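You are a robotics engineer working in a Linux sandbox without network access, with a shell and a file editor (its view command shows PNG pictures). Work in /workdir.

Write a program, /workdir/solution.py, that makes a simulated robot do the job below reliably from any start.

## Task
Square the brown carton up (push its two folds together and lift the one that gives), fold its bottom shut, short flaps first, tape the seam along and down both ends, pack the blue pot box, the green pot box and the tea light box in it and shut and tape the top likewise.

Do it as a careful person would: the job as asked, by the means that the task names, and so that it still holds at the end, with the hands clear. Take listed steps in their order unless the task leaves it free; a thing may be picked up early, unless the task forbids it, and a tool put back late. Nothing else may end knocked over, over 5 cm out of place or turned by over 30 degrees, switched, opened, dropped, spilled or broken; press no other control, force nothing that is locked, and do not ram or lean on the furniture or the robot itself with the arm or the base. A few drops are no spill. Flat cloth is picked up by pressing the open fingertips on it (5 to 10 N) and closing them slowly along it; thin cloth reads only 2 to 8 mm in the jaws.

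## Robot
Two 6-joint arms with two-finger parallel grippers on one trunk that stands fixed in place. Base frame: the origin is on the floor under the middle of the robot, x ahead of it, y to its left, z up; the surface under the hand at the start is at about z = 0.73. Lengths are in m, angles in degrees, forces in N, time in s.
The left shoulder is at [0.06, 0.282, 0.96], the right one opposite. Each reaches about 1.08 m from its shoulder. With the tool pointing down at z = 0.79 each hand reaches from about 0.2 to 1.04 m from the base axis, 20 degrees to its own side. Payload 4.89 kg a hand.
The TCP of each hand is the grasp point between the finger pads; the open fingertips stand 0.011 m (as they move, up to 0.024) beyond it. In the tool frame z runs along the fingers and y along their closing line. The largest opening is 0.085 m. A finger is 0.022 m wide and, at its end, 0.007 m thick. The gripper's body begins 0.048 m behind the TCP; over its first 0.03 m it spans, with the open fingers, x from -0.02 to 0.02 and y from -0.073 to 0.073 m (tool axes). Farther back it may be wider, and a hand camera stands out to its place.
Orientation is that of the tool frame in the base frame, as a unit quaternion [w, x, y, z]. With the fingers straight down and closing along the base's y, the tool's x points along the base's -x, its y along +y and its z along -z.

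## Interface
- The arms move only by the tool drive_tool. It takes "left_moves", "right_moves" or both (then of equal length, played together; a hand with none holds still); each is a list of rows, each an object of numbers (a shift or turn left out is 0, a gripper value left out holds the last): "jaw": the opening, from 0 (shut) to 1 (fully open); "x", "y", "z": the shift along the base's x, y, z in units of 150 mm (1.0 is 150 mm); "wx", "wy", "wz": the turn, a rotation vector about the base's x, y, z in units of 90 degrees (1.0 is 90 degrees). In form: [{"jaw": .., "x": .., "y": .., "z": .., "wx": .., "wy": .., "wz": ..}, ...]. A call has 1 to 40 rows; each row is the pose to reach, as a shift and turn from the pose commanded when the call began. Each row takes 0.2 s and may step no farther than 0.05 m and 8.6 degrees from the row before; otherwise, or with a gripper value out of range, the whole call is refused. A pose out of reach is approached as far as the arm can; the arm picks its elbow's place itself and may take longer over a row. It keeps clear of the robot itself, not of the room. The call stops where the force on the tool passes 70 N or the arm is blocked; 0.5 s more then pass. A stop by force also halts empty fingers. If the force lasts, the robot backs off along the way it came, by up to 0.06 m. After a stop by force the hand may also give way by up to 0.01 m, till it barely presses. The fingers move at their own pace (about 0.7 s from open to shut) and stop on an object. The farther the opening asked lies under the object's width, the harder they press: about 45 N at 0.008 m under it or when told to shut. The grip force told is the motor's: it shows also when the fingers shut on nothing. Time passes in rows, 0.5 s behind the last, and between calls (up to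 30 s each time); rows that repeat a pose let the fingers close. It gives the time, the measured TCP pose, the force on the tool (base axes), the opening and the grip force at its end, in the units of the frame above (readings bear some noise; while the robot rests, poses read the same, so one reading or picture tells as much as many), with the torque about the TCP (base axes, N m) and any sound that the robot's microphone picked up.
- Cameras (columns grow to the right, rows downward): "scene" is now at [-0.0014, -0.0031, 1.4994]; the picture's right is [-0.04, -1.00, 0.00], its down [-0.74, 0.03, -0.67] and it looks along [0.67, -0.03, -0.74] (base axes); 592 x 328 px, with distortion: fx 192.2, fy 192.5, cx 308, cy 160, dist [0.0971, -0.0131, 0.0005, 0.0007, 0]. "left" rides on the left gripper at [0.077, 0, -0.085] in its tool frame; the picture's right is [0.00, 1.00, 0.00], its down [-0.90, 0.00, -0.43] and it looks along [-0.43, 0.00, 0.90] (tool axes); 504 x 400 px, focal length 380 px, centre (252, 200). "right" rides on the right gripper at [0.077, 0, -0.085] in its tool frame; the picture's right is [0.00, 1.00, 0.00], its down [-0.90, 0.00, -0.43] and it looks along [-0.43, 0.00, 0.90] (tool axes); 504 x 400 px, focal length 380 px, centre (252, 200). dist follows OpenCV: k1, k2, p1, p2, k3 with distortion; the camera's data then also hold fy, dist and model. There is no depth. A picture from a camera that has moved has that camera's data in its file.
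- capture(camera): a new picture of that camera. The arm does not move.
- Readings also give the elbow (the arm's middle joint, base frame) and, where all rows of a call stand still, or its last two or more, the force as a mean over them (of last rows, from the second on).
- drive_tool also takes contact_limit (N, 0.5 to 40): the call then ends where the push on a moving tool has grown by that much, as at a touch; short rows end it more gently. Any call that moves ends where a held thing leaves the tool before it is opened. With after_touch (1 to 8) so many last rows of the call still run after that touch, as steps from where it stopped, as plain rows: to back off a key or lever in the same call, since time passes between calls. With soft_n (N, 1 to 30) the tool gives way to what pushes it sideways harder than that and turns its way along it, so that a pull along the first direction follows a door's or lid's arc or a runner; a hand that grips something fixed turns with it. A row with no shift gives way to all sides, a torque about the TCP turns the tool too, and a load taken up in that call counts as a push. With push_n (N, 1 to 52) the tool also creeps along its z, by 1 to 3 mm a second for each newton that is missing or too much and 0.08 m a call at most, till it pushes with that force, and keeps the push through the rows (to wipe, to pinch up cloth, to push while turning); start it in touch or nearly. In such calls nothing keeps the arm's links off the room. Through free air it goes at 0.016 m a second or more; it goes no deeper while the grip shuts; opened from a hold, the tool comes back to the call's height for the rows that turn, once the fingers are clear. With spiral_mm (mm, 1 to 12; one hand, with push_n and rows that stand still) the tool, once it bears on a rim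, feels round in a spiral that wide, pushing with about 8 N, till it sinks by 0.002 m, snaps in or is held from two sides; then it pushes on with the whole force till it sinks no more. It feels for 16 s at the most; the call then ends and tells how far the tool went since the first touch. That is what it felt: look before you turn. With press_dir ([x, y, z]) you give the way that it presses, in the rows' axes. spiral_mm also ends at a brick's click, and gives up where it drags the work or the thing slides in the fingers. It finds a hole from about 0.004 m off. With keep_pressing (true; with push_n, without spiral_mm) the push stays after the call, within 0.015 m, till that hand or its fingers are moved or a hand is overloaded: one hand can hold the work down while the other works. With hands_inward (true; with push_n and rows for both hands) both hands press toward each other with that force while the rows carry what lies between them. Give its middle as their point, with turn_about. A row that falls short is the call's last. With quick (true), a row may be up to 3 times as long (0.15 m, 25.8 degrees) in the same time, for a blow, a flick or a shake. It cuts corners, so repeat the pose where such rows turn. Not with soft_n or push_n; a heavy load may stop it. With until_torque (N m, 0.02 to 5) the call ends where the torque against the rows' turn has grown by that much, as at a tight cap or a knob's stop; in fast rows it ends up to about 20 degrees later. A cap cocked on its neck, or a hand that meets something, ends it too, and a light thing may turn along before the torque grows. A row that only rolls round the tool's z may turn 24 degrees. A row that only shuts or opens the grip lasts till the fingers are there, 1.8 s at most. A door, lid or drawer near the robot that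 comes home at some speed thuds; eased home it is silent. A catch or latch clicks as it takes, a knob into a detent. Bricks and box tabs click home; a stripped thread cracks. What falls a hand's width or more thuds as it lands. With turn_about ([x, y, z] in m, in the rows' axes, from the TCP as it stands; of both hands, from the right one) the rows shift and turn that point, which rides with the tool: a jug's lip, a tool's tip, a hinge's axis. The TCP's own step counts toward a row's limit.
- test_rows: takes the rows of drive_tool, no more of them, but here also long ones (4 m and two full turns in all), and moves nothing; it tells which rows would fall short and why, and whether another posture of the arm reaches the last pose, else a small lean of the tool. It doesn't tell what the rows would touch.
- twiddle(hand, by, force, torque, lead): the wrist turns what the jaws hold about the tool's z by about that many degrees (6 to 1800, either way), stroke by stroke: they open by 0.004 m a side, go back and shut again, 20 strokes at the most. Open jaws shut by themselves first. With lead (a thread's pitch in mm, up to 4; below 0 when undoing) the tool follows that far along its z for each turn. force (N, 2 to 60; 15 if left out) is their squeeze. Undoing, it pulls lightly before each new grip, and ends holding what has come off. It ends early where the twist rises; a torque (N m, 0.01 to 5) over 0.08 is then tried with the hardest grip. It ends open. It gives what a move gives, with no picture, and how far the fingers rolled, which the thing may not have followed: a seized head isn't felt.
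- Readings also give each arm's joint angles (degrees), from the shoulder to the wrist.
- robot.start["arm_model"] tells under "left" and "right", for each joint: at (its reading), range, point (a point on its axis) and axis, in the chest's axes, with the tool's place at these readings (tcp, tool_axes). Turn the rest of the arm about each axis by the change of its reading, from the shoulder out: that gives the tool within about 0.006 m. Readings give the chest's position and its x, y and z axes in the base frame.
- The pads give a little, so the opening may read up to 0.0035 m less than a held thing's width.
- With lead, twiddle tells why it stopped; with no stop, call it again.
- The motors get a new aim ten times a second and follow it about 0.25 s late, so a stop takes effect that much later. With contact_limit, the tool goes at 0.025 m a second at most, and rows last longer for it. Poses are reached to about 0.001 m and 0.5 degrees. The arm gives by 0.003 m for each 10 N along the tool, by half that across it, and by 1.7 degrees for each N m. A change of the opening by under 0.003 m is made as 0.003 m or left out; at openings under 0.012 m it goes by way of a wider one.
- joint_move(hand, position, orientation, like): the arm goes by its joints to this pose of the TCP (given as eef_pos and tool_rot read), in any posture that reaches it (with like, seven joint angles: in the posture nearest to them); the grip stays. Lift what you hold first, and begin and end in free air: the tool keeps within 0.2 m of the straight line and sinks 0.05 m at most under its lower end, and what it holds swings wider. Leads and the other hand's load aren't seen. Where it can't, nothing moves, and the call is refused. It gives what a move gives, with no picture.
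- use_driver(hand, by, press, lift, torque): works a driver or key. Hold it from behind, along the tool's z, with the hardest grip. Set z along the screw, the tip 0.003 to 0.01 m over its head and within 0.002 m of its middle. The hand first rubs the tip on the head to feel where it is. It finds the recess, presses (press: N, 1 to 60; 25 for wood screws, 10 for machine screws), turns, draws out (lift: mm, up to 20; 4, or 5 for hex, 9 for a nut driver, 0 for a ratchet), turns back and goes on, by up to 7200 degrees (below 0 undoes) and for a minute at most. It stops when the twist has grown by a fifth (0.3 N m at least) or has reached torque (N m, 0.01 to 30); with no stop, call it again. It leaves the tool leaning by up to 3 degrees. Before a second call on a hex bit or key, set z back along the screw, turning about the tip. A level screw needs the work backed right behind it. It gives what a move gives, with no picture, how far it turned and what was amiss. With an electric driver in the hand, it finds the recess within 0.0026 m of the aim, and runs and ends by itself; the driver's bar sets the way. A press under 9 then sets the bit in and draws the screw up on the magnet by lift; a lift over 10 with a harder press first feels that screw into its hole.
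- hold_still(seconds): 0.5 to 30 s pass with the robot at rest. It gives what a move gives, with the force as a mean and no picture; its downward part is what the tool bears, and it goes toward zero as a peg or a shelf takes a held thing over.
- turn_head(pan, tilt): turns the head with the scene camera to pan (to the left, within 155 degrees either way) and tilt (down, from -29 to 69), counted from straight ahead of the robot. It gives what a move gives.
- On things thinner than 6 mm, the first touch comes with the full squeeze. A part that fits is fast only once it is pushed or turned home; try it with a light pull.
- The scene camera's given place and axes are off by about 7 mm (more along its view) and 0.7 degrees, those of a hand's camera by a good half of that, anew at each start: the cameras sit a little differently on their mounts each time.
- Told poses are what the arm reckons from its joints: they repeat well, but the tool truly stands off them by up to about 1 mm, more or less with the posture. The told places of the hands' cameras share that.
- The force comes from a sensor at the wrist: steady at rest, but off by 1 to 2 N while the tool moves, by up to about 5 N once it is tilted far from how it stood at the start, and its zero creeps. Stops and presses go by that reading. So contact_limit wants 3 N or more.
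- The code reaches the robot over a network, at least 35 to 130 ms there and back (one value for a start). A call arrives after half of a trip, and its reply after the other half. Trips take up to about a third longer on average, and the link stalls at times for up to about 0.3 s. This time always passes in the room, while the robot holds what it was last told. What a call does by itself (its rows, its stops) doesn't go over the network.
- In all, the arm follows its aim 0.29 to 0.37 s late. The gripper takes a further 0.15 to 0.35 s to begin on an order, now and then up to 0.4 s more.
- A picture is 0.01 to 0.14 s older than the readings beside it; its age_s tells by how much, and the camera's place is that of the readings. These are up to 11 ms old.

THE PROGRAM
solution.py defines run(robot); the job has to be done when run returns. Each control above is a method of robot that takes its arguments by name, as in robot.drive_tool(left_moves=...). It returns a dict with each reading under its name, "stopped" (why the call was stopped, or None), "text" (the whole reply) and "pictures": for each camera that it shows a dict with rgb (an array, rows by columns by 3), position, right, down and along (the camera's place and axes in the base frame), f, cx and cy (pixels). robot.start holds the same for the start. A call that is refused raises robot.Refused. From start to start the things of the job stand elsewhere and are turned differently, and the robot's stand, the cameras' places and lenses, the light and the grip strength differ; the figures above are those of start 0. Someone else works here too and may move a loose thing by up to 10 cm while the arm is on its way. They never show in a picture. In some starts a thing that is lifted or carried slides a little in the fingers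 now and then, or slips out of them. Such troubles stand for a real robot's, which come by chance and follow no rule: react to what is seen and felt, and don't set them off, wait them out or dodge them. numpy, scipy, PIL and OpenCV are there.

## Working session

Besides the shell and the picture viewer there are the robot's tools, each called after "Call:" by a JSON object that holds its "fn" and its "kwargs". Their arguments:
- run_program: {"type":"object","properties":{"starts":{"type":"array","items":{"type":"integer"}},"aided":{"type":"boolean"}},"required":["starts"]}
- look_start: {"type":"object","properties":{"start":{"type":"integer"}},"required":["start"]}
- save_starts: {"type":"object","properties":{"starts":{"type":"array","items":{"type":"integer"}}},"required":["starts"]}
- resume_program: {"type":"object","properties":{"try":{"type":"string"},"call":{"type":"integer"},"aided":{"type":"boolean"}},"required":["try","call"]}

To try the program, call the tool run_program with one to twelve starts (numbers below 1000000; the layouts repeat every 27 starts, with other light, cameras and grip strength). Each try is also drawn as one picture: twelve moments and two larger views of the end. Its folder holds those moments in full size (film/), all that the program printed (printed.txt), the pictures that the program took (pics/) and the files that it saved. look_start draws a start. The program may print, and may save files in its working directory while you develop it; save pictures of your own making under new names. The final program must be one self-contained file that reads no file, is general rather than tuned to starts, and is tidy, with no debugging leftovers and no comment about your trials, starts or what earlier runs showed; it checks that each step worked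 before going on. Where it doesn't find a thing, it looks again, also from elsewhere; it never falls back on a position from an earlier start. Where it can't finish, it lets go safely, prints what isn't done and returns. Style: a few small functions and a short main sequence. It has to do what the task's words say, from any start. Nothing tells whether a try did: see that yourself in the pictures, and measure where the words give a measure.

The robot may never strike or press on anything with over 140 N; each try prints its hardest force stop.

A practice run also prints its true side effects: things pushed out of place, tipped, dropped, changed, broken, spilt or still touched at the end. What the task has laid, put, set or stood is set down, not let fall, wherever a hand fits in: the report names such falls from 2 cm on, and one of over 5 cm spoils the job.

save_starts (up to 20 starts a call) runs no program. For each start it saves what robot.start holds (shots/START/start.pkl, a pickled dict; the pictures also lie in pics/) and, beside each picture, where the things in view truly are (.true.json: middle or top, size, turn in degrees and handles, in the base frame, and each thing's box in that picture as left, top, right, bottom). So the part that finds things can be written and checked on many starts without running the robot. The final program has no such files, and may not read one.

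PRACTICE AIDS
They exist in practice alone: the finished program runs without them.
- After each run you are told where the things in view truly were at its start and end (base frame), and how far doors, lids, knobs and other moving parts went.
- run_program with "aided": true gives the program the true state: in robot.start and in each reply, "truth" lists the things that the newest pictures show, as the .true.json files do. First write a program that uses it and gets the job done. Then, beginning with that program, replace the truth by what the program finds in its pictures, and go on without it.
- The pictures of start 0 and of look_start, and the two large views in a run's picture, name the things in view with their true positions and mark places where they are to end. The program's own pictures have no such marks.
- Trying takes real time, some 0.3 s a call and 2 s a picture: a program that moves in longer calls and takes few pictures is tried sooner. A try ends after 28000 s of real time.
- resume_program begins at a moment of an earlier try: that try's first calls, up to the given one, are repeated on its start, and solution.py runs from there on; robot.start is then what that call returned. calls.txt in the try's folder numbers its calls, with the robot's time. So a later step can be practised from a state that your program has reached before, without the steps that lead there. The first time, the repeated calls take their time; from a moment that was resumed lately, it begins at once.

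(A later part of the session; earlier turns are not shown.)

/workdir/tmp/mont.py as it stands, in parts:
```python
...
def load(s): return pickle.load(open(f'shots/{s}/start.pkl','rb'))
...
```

View /workdir/tmp/m.png

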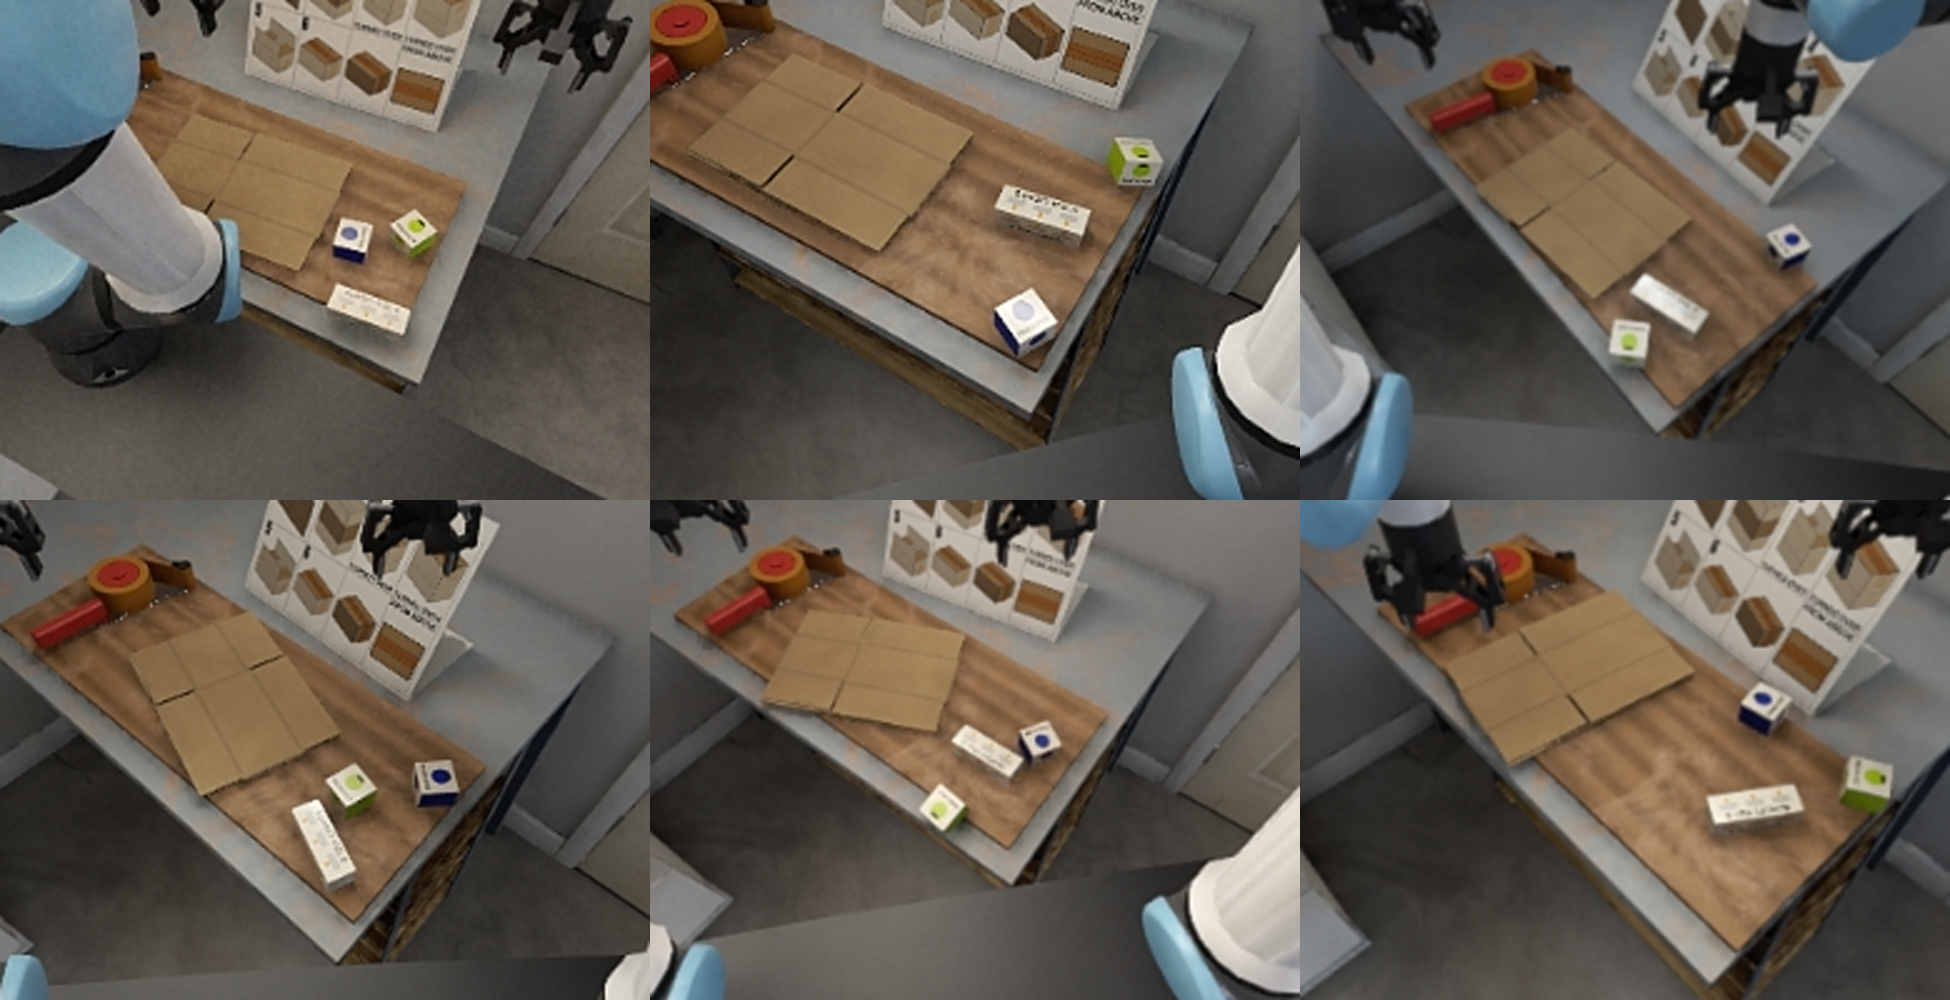

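View /workdir/tmp/m2.png

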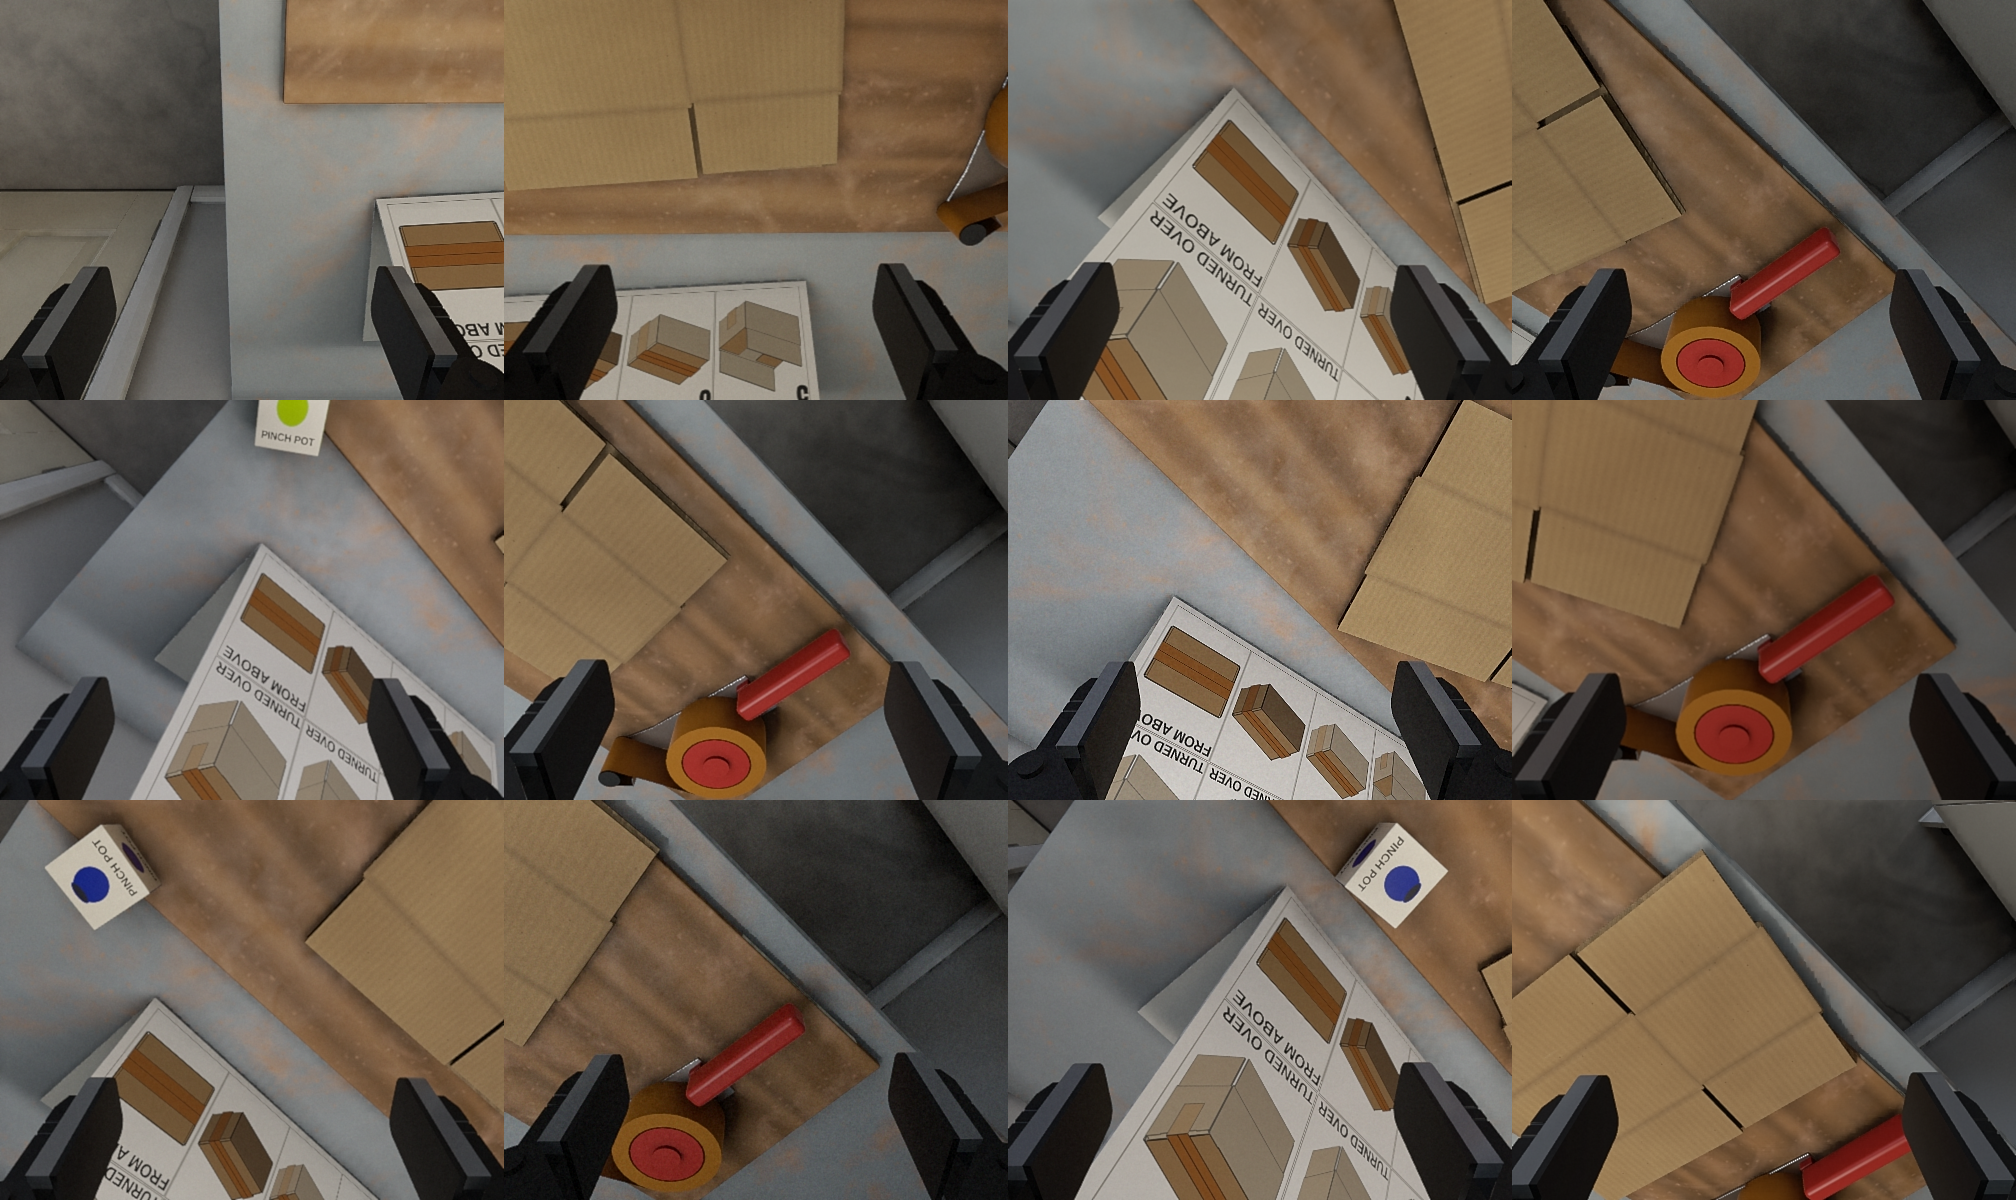

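```bash
cd /workdir; python3 -c "
import json
seen={}
for s in [4,1]:
  print('---',s)
  for c in ['scene','left','right']:
    for x in json.load(open(f'shots/{s}/pics/000_{c}.true.json'))['things']:
        x.pop('box',None)
        if (s,x['name']) not in seen:
            seen[(s,x['name'])]=1; print(x)
names=set()
for s in range(27):
  for c in ['scene','left','right']:
    for x in json.load(open(f'shots/{s}/pics/000_{c}.true.json'))['things']: names.add(x['name'])
print(sorted(names))
"
```

```text
--- 4
{'name': 'brown carton', 'centre': [0.624, 0.172, 0.744], 'size': [0.2, 0.101, 0.004], 'yaw': -131.0, 'tilt': 0, 'foot_top_z': [0.742, 0.745]}
{'name': 'blue pot box', 'centre': [0.505, -0.244, 0.763], 'size': [0.054, 0.054, 0.042], 'yaw': -149.0, 'tilt': 0, 'foot_top_z': [0.742, 0.784]}
{'name': 'brown carton inside', 'top': [0.59, 0.202, 0.815], 'size': [0.188, 0.128], 'yaw': -131.0}
{'name': 'green pot box', 'centre': [0.302, 0.008, 0.763], 'size': [0.054, 0.054, 0.042], 'yaw': 87.0, 'tilt': 0, 'foot_top_z': [0.742, 0.784]}
{'name': 'tea light box', 'centre': [0.371, -0.048, 0.76], 'size': [0.12, 0.042, 0.036], 'yaw': 59.0, 'tilt': 0, 'foot_top_z': [0.742, 0.778]}
{'name': 'brown carton right top flap', 'centre': [0.575, -0.01, 0.746], 'handles': [[0.595, -0.028, 0.746]], 'moves': 'turns', 'axis': [-0.65, -0.76, 0.03], 'pivot': [0.548, 0.013, 0.746], 'now': -0.0, 'shut_open': [90.0, 0.0]}
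{'name': 'brown carton back top flap', 'centre': [0.597, 0.01, 0.753], 'handles': [[0.618, -0.008, 0.753]], 'moves': 'turns', 'axis': [0.65, 0.76, 0.0], 'pivot': [0.57, 0.034, 0.753], 'now': 0.0, 'shut_open': [90.0, 0.0]}
{'name': 'brown carton left bottom flap', 'centre': [0.581, 0.249, 0.75], 'handles': [[0.546, 0.25, 0.751]], 'moves': 'turns', 'axis': [-0.65, -0.76, 0.03], 'pivot': [0.608, 0.226, 0.75], 'now': 0.0, 'shut_open': [90.0, 0.0]}
{'name': 'brown carton right wall', 'centre': [0.512, 0.044, 0.746], 'moves': 'turns', 'axis': [-0.76, 0.65, 0.0], 'pivot': [0.558, 0.097, 0.745], 'now': 2.0, 'shut_open': [90.0, 0.0]}
{'name': 'brown carton front bottom flap', 'centre': [0.559, 0.229, 0.744], 'handles': [[0.559, 0.271, 0.744]], 'moves': 'turns', 'axis': [0.65, 0.76, 0.0], 'pivot': [0.585, 0.206, 0.744], 'now': 0.0, 'shut_open': [90.0, 0.0]}
{'name': 'brown carton back wall', 'centre': [0.532, 0.067, 0.753], 'moves': 'turns', 'axis': [-0.76, 0.65, 0.0], 'pivot': [0.467, -0.009, 0.751], 'now': 178.0, 'shut_open': [90.0, 0.0]}
{'name': 'brown carton left wall', 'centre': [0.644, 0.195, 0.75], 'moves': 'turns', 'axis': [-0.76, 0.65, 0.0], 'pivot': [0.598, 0.142, 0.751], 'now': 2.0, 'shut_open': [90.0, 0.0]}
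{'name': 'red tape gun', 'centre': [0.843, 0.333, 0.771], 'size': [0.307, 0.125, 0.058], 'yaw': -50.0, 'tilt': 0, 'foot_top_z': [0.742, 0.8], 'handles': [[0.769, 0.393, 0.771]]}
{'name': 'carton leaflet', 'centre': [0.842, -0.158, 0.863], 'size': [0.42, 0.193, 0.265], 'yaw': -138.0, 'tilt': 0, 'foot_top_z': [0.73, 0.995]}
{'name': 'brown carton left top flap', 'centre': [0.706, 0.141, 0.75], 'handles': [[0.726, 0.123, 0.75]], 'moves': 'turns', 'axis': [0.65, 0.76, -0.03], 'pivot': [0.679, 0.165, 0.75], 'now': 0.0, 'shut_open': [90.0, 0.0]}
{'name': 'brown carton back bottom flap', 'centre': [0.467, 0.123, 0.753], 'handles': [[0.425, 0.117, 0.753]], 'moves': 'turns', 'axis': [-0.65, -0.76, 0.0], 'pivot': [0.494, 0.1, 0.753], 'now': 0.0, 'shut_open': [90.0, 0.0]}
--- 1
{'name': 'blue pot box', 'centre': [0.371, 0.186, 0.763], 'size': [0.054, 0.054, 0.042], 'yaw': 11.0, 'tilt': 0, 'foot_top_z': [0.742, 0.784]}
{'name': 'brown carton inside', 'top': [0.346, 0.483, 0.815], 'size': [0.188, 0.128], 'yaw': -86.0}
{'name': 'green pot box', 'centre': [0.427, 0.103, 0.763], 'size': [0.054, 0.054, 0.042], 'yaw': -118.0, 'tilt': 0, 'foot_top_z': [0.742, 0.784]}
{'name': 'tea light box', 'centre': [0.267, 0.111, 0.76], 'size': [0.12, 0.042, 0.036], 'yaw': 95.0, 'tilt': 0, 'foot_top_z': [0.742, 0.778]}
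{'name': 'brown carton left top flap', 'centre': [0.471, 0.521, 0.75], 'handles': [[0.498, 0.523, 0.75]], 'moves': 'turns', 'axis': [-0.07, 1.0, -0.03], 'pivot': [0.435, 0.519, 0.75], 'now': 0.0, 'shut_open': [90.0, 0.0]}
{'name': 'brown carton left wall', 'centre': [0.388, 0.516, 0.75], 'moves': 'turns', 'axis': [-1.0, -0.07, 0.0], 'pivot': [0.393, 0.446, 0.751], 'now': 2.0, 'shut_open': [90.0, 0.0]}
{'name': 'brown carton front top flap', 'centre': [0.477, 0.492, 0.744], 'handles': [[0.504, 0.493, 0.744]], 'moves': 'turns', 'axis': [0.07, -1.0, 0.0], 'pivot': [0.441, 0.489, 0.744], 'now': 0.0, 'shut_open': [90.0, 0.0]}
{'name': 'packing board', 'centre': [0.422, 0.474, 0.736], 'size': [0.84, 0.33, 0.012], 'yaw': -90.0, 'tilt': 0, 'foot_top_z': [0.73, 0.742]}
{'name': 'brown carton left bottom flap', 'centre': [0.306, 0.51, 0.75], 'handles': [[0.281, 0.486, 0.751]], 'moves': 'turns', 'axis': [0.07, -1.0, 0.03], 'pivot': [0.342, 0.513, 0.75], 'now': 0.0, 'shut_open': [90.0, 0.0]}
{'name': 'brown carton back top flap', 'centre': [0.486, 0.352, 0.753], 'handles': [[0.513, 0.354, 0.753]], 'moves': 'turns', 'axis': [-0.07, 1.0, 0.0], 'pivot': [0.451, 0.35, 0.753], 'now': 0.0, 'shut_open': [90.0, 0.0]}
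{'name': 'brown carton back wall', 'centre': [0.4, 0.346, 0.753], 'moves': 'turns', 'axis': [-1.0, -0.07, 0.0], 'pivot': [0.407, 0.246, 0.751], 'now': 178.0, 'shut_open': [90.0, 0.0]}
{'name': 'brown carton back bottom flap', 'centre': [0.314, 0.34, 0.753], 'handles': [[0.289, 0.306, 0.753]], 'moves': 'turns', 'axis': [0.07, -1.0, 0.0], 'pivot': [0.35, 0.343, 0.753], 'now': 0.0, 'shut_open': [90.0, 0.0]}
{'name': 'red tape gun', 'centre': [0.42, 0.777, 0.771], 'size': [0.307, 0.125, 0.058], 'yaw': -5.0, 'tilt': 0, 'foot_top_z': [0.742, 0.8], 'handles': [[0.325, 0.768, 0.771]]}
{'name': 'carton leaflet', 'centre': [0.766, 0.366, 0.863], 'size': [0.42, 0.193, 0.265], 'yaw': -86.0, 'tilt': 0, 'foot_top_z': [0.73, 0.995]}
['blue pot box', 'brown carton', 'brown carton back bottom flap', 'brown carton back top flap', 'brown carton back wall', 'brown carton front bottom flap', 'brown carton front top flap', 'brown carton inside', 'brown carton left bottom flap', 'brown carton left top flap', 'brown carton left wall', 'brown carton right bottom flap', 'brown carton right top flap', 'brown carton right wall', 'carton leaflet', 'green pot box', 'packing board', 'red tape gun', 'slotted kiln shelf', 'tea light box']
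```

Call:
{"fn": "look_start", "kwargs": {"start": 4}}

```text
time_s: 0.0
left_eef_pos: [0.6475, 0.4018, 0.9788]
left_tool_rot: [0.001, 0.0, 1.0, 0.0]
left_force: [0.0, 0.0, 0.0]
left_wrist_torque: [0.0, 0.0, 0.0]
left_grip_width: 0.0852
left_grip_force: 0.1
left_joint angles: [-11.4, 14.9, 0.0, 97.5, 112.5, 89.9, -11.4]
left_elbow: [0.1691, 0.435, 1.371]
right_eef_pos: [0.5453, -0.1302, 0.9877]
right_tool_rot: [0.0, 0.0, 1.0, 0.001]
right_force: [0.0, 0.0, 0.0]
right_wrist_torque: [0.0, 0.0, 0.0]
right_grip_width: 0.0852
right_grip_force: 0.1
right_joint angles: [17.1, 11.6, 0.0, 100.4, 112.0, 90.0, 17.1]
right_elbow: [0.1401, -0.3881, 1.376]
chest position: [0.0001, 0.0, 0.9601]
chest axes: [[1.0, -0.0002, 0.0], [0.0002, 1.0, 0.0], [0.0, 0.0, 1.0]]
head pan, tilt: [4.6, 55.8]
pictures: runs/003_start4/pics/000_scene.png, runs/003_start4/pics/000_right.png, runs/003_start4/pics/000_left.png
```

```bash
cd /workdir; cat > lib0.py <<'E'
import numpy as np, cv2, json, pickle
from scipy.spatial.transform import Rotation as Rot
Z=np.array([0,0,1.])
def unit(v): v=np.asarray(v,float); return v/np.linalg.norm(v)
def q2R(q): return Rot.from_quat([q[1],q[2],q[3],q[0]]).as_matrix()
def R2q(R): q=Rot.from_matrix(R).as_quat(); return [float(q[3]),float(q[0]),float(q[1]),float(q[2])]
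def rot(axis,deg): return Rot.from_rotvec(unit(axis)*np.radians(deg)).as_matrix()
def frame(z,x):
    z=unit(z); x=np.asarray(x,float); x=unit(x-z*(x@z)); return np.column_stack([x,np.cross(z,x),z])
CAM_P=np.array([0.077,0,-0.085]); CAM_R=np.column_stack([[0,1,0],[-0.9028,0,-0.43],[-0.43,0,0.9028]])
def look_pose(eye,target,up):
    a=unit(np.asarray(target)-eye); d=-np.asarray(up,float); d=unit(d-a*(d@a)); r=np.cross(d,a)
    R=np.column_stack([r,d,a])@CAM_R.T
    return eye-R@CAM_P,R
class Bot:
    def __init__(s,robot):
        s.r=robot; s.last=robot.start; s.cmd={}
        for h in ('left','right'): s.sync(h)
    def pose(s,h): return np.array(s.last[h+'_eef_pos']),q2R(s.last[h+'_tool_rot'])
    def sync(s,h): s.cmd[h]=s.pose(h)
    def rows(s,h,path):
        p0,R0=s.cmd[h]; out=[]
        for p,R,j in path:
            d=(p-p0)/0.15; w=Rot.from_matrix(R@R0.T).as_rotvec()/(np.pi/2)
            r=dict(x=d[0],y=d[1],z=d[2],wx=w[0],wy=w[1],wz=w[2]); r={k:float(v) for k,v in r.items()}
            if j is not None: r['jaw']=float(j)
            out.append(r)
        return out
    def play(s,paths,**kw):
        n=len(next(iter(paths.values())))
        for i in range(0,n,40):
            s.last=s.r.drive_tool(**{h+'_moves':s.rows(h,p[i:i+40]) for h,p in paths.items()},**kw)
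            if s.last['stopped'] or kw:
                for h in paths: s.sync(h)
                if s.last['stopped']: print('STOP',s.last['stopped']); break
            else:
                for h,p in paths.items(): s.cmd[h]=p[i:i+40][-1][:2]
        return s.last
    def line(s,a,b,jaw=None,step=0.04,turn=8,n=None):
        w=Rot.from_matrix(b[1]@a[1].T).as_rotvec()
        n=n or max(1,int(np.ceil(max(np.linalg.norm(b[0]-a[0])/step,np.degrees(np.linalg.norm(w))/turn))))
        return [(a[0]+(b[0]-a[0])*t,Rot.from_rotvec(w*t).as_matrix()@a[1],jaw) for t in np.arange(1,n+1)/n]
    def go(s,h,p,R=None,jaw=None,step=0.04,turn=8,**kw):
        R=s.cmd[h][1] if R is None else R
        r=s.play({h:s.line(s.cmd[h],(np.array(p,float),R),jaw,step,turn)},**kw)
        return r
    def jmove(s,h,p,R,like=None):
        kw={'like':like} if like is not None else {}
        s.last=s.r.joint_move(hand=h,position=[float(x) for x in p],orientation=R2q(R),**kw); s.sync(h); return s.last
    def cap(s,c):
        r=s.r.capture(camera=c); return r
E
cat > solution.py <<'E'
import sys; sys.path.insert(0,'/workdir')
from lib0 import *
import time
def run(robot):
    b=Bot(robot)
    u=np.array([np.cos(np.radians(-135)),np.sin(np.radians(-135)),0]); v=np.cross(Z,u)
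    leaf=np.array([0.842,-0.158,0.863]); gun=np.array([0.843,0.333,0.771]); car=np.array([0.58,0.12,0.75])
    def look(h,eye,t,up):
        p,R=look_pose(np.array(eye),t,up)
        try:
            t0=time.time(); r=b.jmove(h,p,R); print(h,r['text'],list(r['pictures']) if r.get('pictures') else None,time.time()-t0)
            t0=time.time(); r=b.cap(h); print(list(r.keys()),time.time()-t0)
        except robot.Refused as e: print('refused',e)
    t0=time.time(); r=b.go('right',b.cmd['right'][0]+[0,0,0.05]); print(r['text'],r.get('pictures',{}).keys(),time.time()-t0)
    look('right',leaf-v*0.36+Z*0.25,leaf+Z*0.03,Z)
    look('right',leaf-v*0.26+Z*0.2+u*0.1,leaf+u*0.1+Z*0.04,Z)
    look('right',leaf-v*0.26+Z*0.2-u*0.1,leaf-u*0.1+Z*0.04,Z)
    b.jmove('right',[0.45,-0.3,1.05],frame(-Z,[-1,0,0]))
    look('left',gun+Z*0.33-v*0.05,gun-v*0.01,-v)
    look('left',gun+Z*0.2+v*0.07,gun+v*0.09,-v)
    look('left',gun+Z*0.17+v*0.08+u*0.15,gun+v*0.09,Z)
    look('left',gun+Z*0.17-v*0.02+u*0.2,gun-v*0.02,Z)
    look('left',gun+Z*0.17-v*0.25,gun-v*0.05,Z)
    look('left',car+Z*0.36-v*0.05,car,-v)
    look('left',car+Z*0.12-v*0.35,car-v*0.1,Z)
E
```

```text
(no output)
```

Call:
{"fn": "run_program", "kwargs": {"starts": [4], "aided": true}}

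```text
start 4: the program ran to its end; ended at 29 s after 18 calls; force stops 0; side effects: none; picture: runs/004_start4/film.png
truly, at the start (base frame, m): brown carton middle [0.624, 0.172, 0.744], turned -131.0 degrees; blue pot box middle [0.505, -0.244, 0.763], turned -149.0 degrees; brown carton inside top [0.59, 0.202, 0.815], turned -131.0 degrees; green pot box middle [0.302, 0.008, 0.763], turned 87.0 degrees; tea light box middle [0.371, -0.048, 0.76], turned 59.0 degrees; brown carton right top flap middle [0.575, -0.01, 0.746], turned to -0.0 degrees (shut 90.0, open 0.0); brown carton back top flap middle [0.597, 0.01, 0.753], turned to 0.0 degrees (shut 90.0, open 0.0); brown carton left bottom flap middle [0.581, 0.249, 0.75], turned to 0.0 degrees (shut 90.0, open 0.0); brown carton right wall middle [0.512, 0.044, 0.746], turned to 2.0 degrees (shut 90.0, open 0.0); brown carton front bottom flap middle [0.559, 0.229, 0.744], turned to 0.0 degrees (shut 90.0, open 0.0); brown carton back wall middle [0.532, 0.067, 0.753], turned to 178.0 degrees (shut 90.0, open 0.0); brown carton left wall middle [0.644, 0.195, 0.75], turned to 2.0 degrees (shut 90.0, open 0.0); red tape gun middle [0.843, 0.333, 0.771], turned -50.0 degrees; carton leaflet middle [0.842, -0.158, 0.863], turned -138.0 degrees; brown carton left top flap middle [0.706, 0.141, 0.75], turned to 0.0 degrees (shut 90.0, open 0.0); brown carton back bottom flap middle [0.467, 0.123, 0.753], turned to 0.0 degrees (shut 90.0, open 0.0)
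truly, at the end (base frame, m): blue pot box middle [0.505, -0.244, 0.763], turned -149.0 degrees; brown carton inside top [0.59, 0.202, 0.815], turned -131.0 degrees; green pot box middle [0.302, 0.008, 0.763], turned 87.0 degrees; tea light box middle [0.371, -0.048, 0.76], turned 59.0 degrees; brown carton back wall middle [0.532, 0.067, 0.753], turned to 178.0 degrees (shut 90.0, open 0.0); brown carton left wall middle [0.644, 0.195, 0.75], turned to 2.0 degrees (shut 90.0, open 0.0); packing board middle [0.631, 0.116, 0.736], turned -135.0 degrees; brown carton back bottom flap middle [0.467, 0.123, 0.753], turned to 0.0 degrees (shut 90.0, open 0.0); brown carton back top flap middle [0.597, 0.01, 0.753], turned to 0.0 degrees (shut 90.0, open 0.0); brown carton front bottom flap middle [0.559, 0.229, 0.744], turned to 0.0 degrees (shut 90.0, open 0.0); brown carton front top flap middle [0.689, 0.116, 0.744], turned to 0.0 degrees (shut 90.0, open 0.0); brown carton left bottom flap middle [0.581, 0.249, 0.75], turned to 0.0 degrees (shut 90.0, open 0.0); brown carton left top flap middle [0.706, 0.141, 0.75], turned to 0.0 degrees (shut 90.0, open 0.0); brown carton right top flap middle [0.575, -0.01, 0.746], turned to -0.0 degrees (shut 90.0, open 0.0); red tape gun middle [0.843, 0.333, 0.771], turned -50.0 degrees; carton leaflet middle [0.842, -0.158, 0.863], turned -138.0 degrees
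truly, parts that move: brown carton right top flap turns from 90 (shut) to 0 (open) degrees: -0 at the start, -0 to -0 on the way, -0 at the end; brown carton back top flap turns from 90 (shut) to 0 (open) degrees: 0 at the start, 0 to 0 on the way, 0 at the end; brown carton left bottom flap turns from 90 (shut) to 0 (open) degrees: 0 at the start, 0 to 0 on the way, 0 at the end; brown carton right wall turns from 90 (shut) to 0 (open) degrees: 2 at the start, 2 to 2 on the way, 2 at the end; brown carton front bottom flap turns from 90 (shut) to 0 (open) degrees: 0 at the start, 0 to 0 on the way, 0 at the end; brown carton back wall turns from 90 (shut) to 0 (open) degrees: 178 at the start, 178 to 178 on the way, 178 at the end; brown carton left wall turns from 90 (shut) to 0 (open) degrees: 2 at the start, 2 to 2 on the way, 2 at the end; brown carton left top flap turns from 90 (shut) to 0 (open) degrees: 0 at the start, 0 to 0 on the way, 0 at the end
: [-0.231, 0.733, 0.304, 0.563]
left_force: [-0.8, 1.0, -0.8]
left_wrist_torque: [0.04, -0.14, -0.18]
left_grip_width: 0.0852
left_grip_force: 0.0
left_joint angles: [20.8, 59.4, 0.0, 94.6, 211.1, 151.6, -150.0]
left_elbow: [0.4001, 0.284, 1.176]
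right_eef_pos: [0.45, -0.3002, 1.05]
right_tool_rot: [0.001, 0.0, 1.0, 0.0]
right_force: [0.1, 0.6, 0.1]
right_wrist_torque: [-0.09, 0.01, 0.01]
right_grip_width: 0.0852
right_grip_force: 0.1
right_joint angles: [-2.1, -13.5, 0.0, 115.5, 102.1, 90.0, -2.1]
right_elbow: [-0.039, -0.4091, 1.373]
chest position: [0.0001, 0.0, 0.9601]
chest axes: [[1.0, 0.0001, 0.0], [-0.0001, 1.0, 0.0], [0.0, 0.0, 1.0]]
head pan, tilt: [4.6, 55.8] None 0.8337478637695312
['stopped', 'text', 'taken', 'truth', 'pictures'] 0.31006526947021484
left time_s: 25.4
left_eef_pos: [0.7108, 0.4657, 0.8449]
left_tool_rot: [0.235, 0.732, -0.303, 0.563]
left_force: [0.8, -1.6, 0.6]
left_wrist_torque: [0.12, 0.08, 0.07]
left_grip_width: 0.0852
left_grip_force: 0.0
left_joint angles: [-38.2, 51.0, 0.0, 84.7, -20.6, -16.2, -65.3]
left_elbow: [0.3241, 0.619, 1.227]
right_eef_pos: [0.4501, -0.3003, 1.05]
right_tool_rot: [0.001, 0.0, 1.0, 0.0]
right_force: [0.0, 0.3, 0.6]
right_wrist_torque: [-0.04, 0.0, 0.0]
right_grip_width: 0.0852
right_grip_force: 0.0
right_joint angles: [-2.1, -13.5, 0.0, 115.5, 102.1, 90.0, -2.1]
right_elbow: [-0.039, -0.4091, 1.373]
chest position: [0.0001, 0.0, 0.9601]
chest axes: [[1.0, 0.0001, -0.0001], [-0.0001, 1.0, 0.0], [0.0001, 0.0, 1.0]]
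head pan, tilt: [4.6, 55.8] None 3.583784580230713
['stopped', 'text', 'taken', 'truth', 'pictures'] 0.6920204162597656
left time_s: 28.6
left_eef_pos: [0.5789, 0.1216, 1.0055]
left_tool_rot: [-0.141, 0.379, 0.913, 0.059]
left_force: [-0.9, 1.0, -0.4]
left_wrist_torque: [-0.14, -0.11, 0.01]
left_grip_width: 0.0852
left_grip_force: 0.1
left_joint angles: [20.0, 24.5, 0.0, 77.7, 86.2, 97.3, -24.1]
left_elbow: [0.223, 0.353, 1.3472]
right_eef_pos: [0.4501, -0.3, 1.0501]
right_tool_rot: [0.001, 0.001, 1.0, 0.0]
right_force: [-0.1, 0.2, 0.5]
right_wrist_torque: [-0.03, -0.02, 0.0]
right_grip_width: 0.0852
right_grip_force: 0.1
right_joint angles: [-2.1, -13.4, 0.0, 115.4, 102.1, 90.0, -2.0]
right_elbow: [-0.0378, -0.4091, 1.3731]
chest position: [0.0001, 0.0, 0.9601]
chest axes: [[1.0, 0.0, 0.0], [0.0, 1.0, 0.0], [0.0, 0.0, 1.0]]
head pan, tilt: [4.6, 55.8] None 2.106604814529419
['stopped', 'text', 'taken', 'truth', 'pictures'] 0.3794221878051758
refused it found no way there; nothing moved
```

```bash
cd /workdir; ls runs/004_start4 runs/004_start4/*/; cat runs/004_start4/calls.txt | cut -c1-200; head -22 runs/004_start4/printed.txt; grep -n -i refus runs/004_start4/printed.txt
cat > tmp/pm.py <<'E'
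import sys,cv2,numpy as np,glob
# usage: pm.py out cols scale files...
out=sys.argv[1]; cols=int(sys.argv[2]); sc=float(sys.argv[3]); fs=sys.argv[4:]
ims=[]
for f in fs:
    im=cv2.imread(f); im=cv2.resize(im,None,fx=sc,fy=sc,interpolation=cv2.INTER_CUBIC if sc>1 else cv2.INTER_AREA)
    cv2.putText(im,f.split('/')[-1][:-4],(3,14),0,0.5,(0,255,255),1); ims.append(im)
H=max(i.shape[0] for i in ims); W=max(i.shape[1] for i in ims)
rows=(len(ims)+cols-1)//cols
m=np.zeros((rows*H,cols*W,3),np.uint8)
for k,im in enumerate(ims): m[k//cols*H:k//cols*H+im.shape[0],k%cols*W:k%cols*W+im.shape[1]]=im
cv2.imwrite(out,m)
E
```

```text
runs/004_start4:
calls.txt
film
film.png
pics
printed.txt
solution.py

runs/004_start4/film/:
00_0s.png
01_0s.png
02_7s.png
03_7s.png
04_13s.png
05_13s.png
06_19s.png
07_19s.png
08_25s.png
09_25s.png
10_29s.png
11_29s.png

runs/004_start4/pics/:
000_left.json
000_left.png
000_right.json
000_right.png
000_scene.json
000_scene.png
005_right.json
005_right.png
010_left.json
010_left.png
014_left.json
014_left.png
016_left.json
016_left.png
019_left.json
019_left.png
021_left.json
021_left.png
1 1.1 s drive_tool
2 7.1 s joint_move
3 7.1 s capture
4 13.1 s joint_move
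5 15.3 s joint_move
6 15.4 s capture
7 18.6 s joint_move
8 18.7 s capture
9 20.0 s joint_move
10 20.0 s capture
11 25.4 s joint_move
12 25.5 s capture
13 28.6 s joint_move
14 28.6 s capture
time_s: 1.1
left_eef_pos: [0.6475, 0.4017, 0.9788]
left_tool_rot: [0.001, 0.0, 1.0, 0.0]
left_force: [0.1, 0.1, 0.0]
left_wrist_torque: [-0.01, 0.01, 0.0]
left_grip_width: 0.0852
left_grip_force: 0.1
left_joint angles: [-11.4, 14.9, 0.0, 97.5, 112.5, 90.0, -11.4]
left_elbow: [0.1691, 0.435, 1.371]
right_eef_pos: [0.5453, -0.1303, 1.0375]
right_tool_rot: [0.001, 0.001, 1.0, 0.001]
right_force: [0.6, 0.0, -0.1]
right_wrist_torque: [-0.01, 0.1, -0.02]
right_grip_width: 0.0852
right_grip_force: 0.1
right_joint angles: [17.1, 9.4, 0.0, 95.3, 104.8, 89.9, 17.2]
right_elbow: [0.1249, -0.393, 1.379]
right joints allow a turn about the tool's z of: [150.0, -190.0]
chest position: [0.0001, 0.0, 0.9601]
chest axes: [[1.0, 0.0, 0.0], [0.0, 1.0, 0.0], [0.0, 0.0, 1.0]]
head pan, tilt: [4.6, 55.8] dict_keys([]) 0.7635316848754883
refused it found no way there; nothing moved
22:refused it found no way there; nothing moved
44:refused it found no way there; nothing moved
66:refused it found no way there; nothing moved
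151:refused it found no way there; nothing moved
```

```bash
cd /workdir; python3 tmp/pm.py tmp/m.png 3 1.3 runs/004_start4/pics/0{05,10,14,16,19,21}*.png
```

```text
(no output)
```

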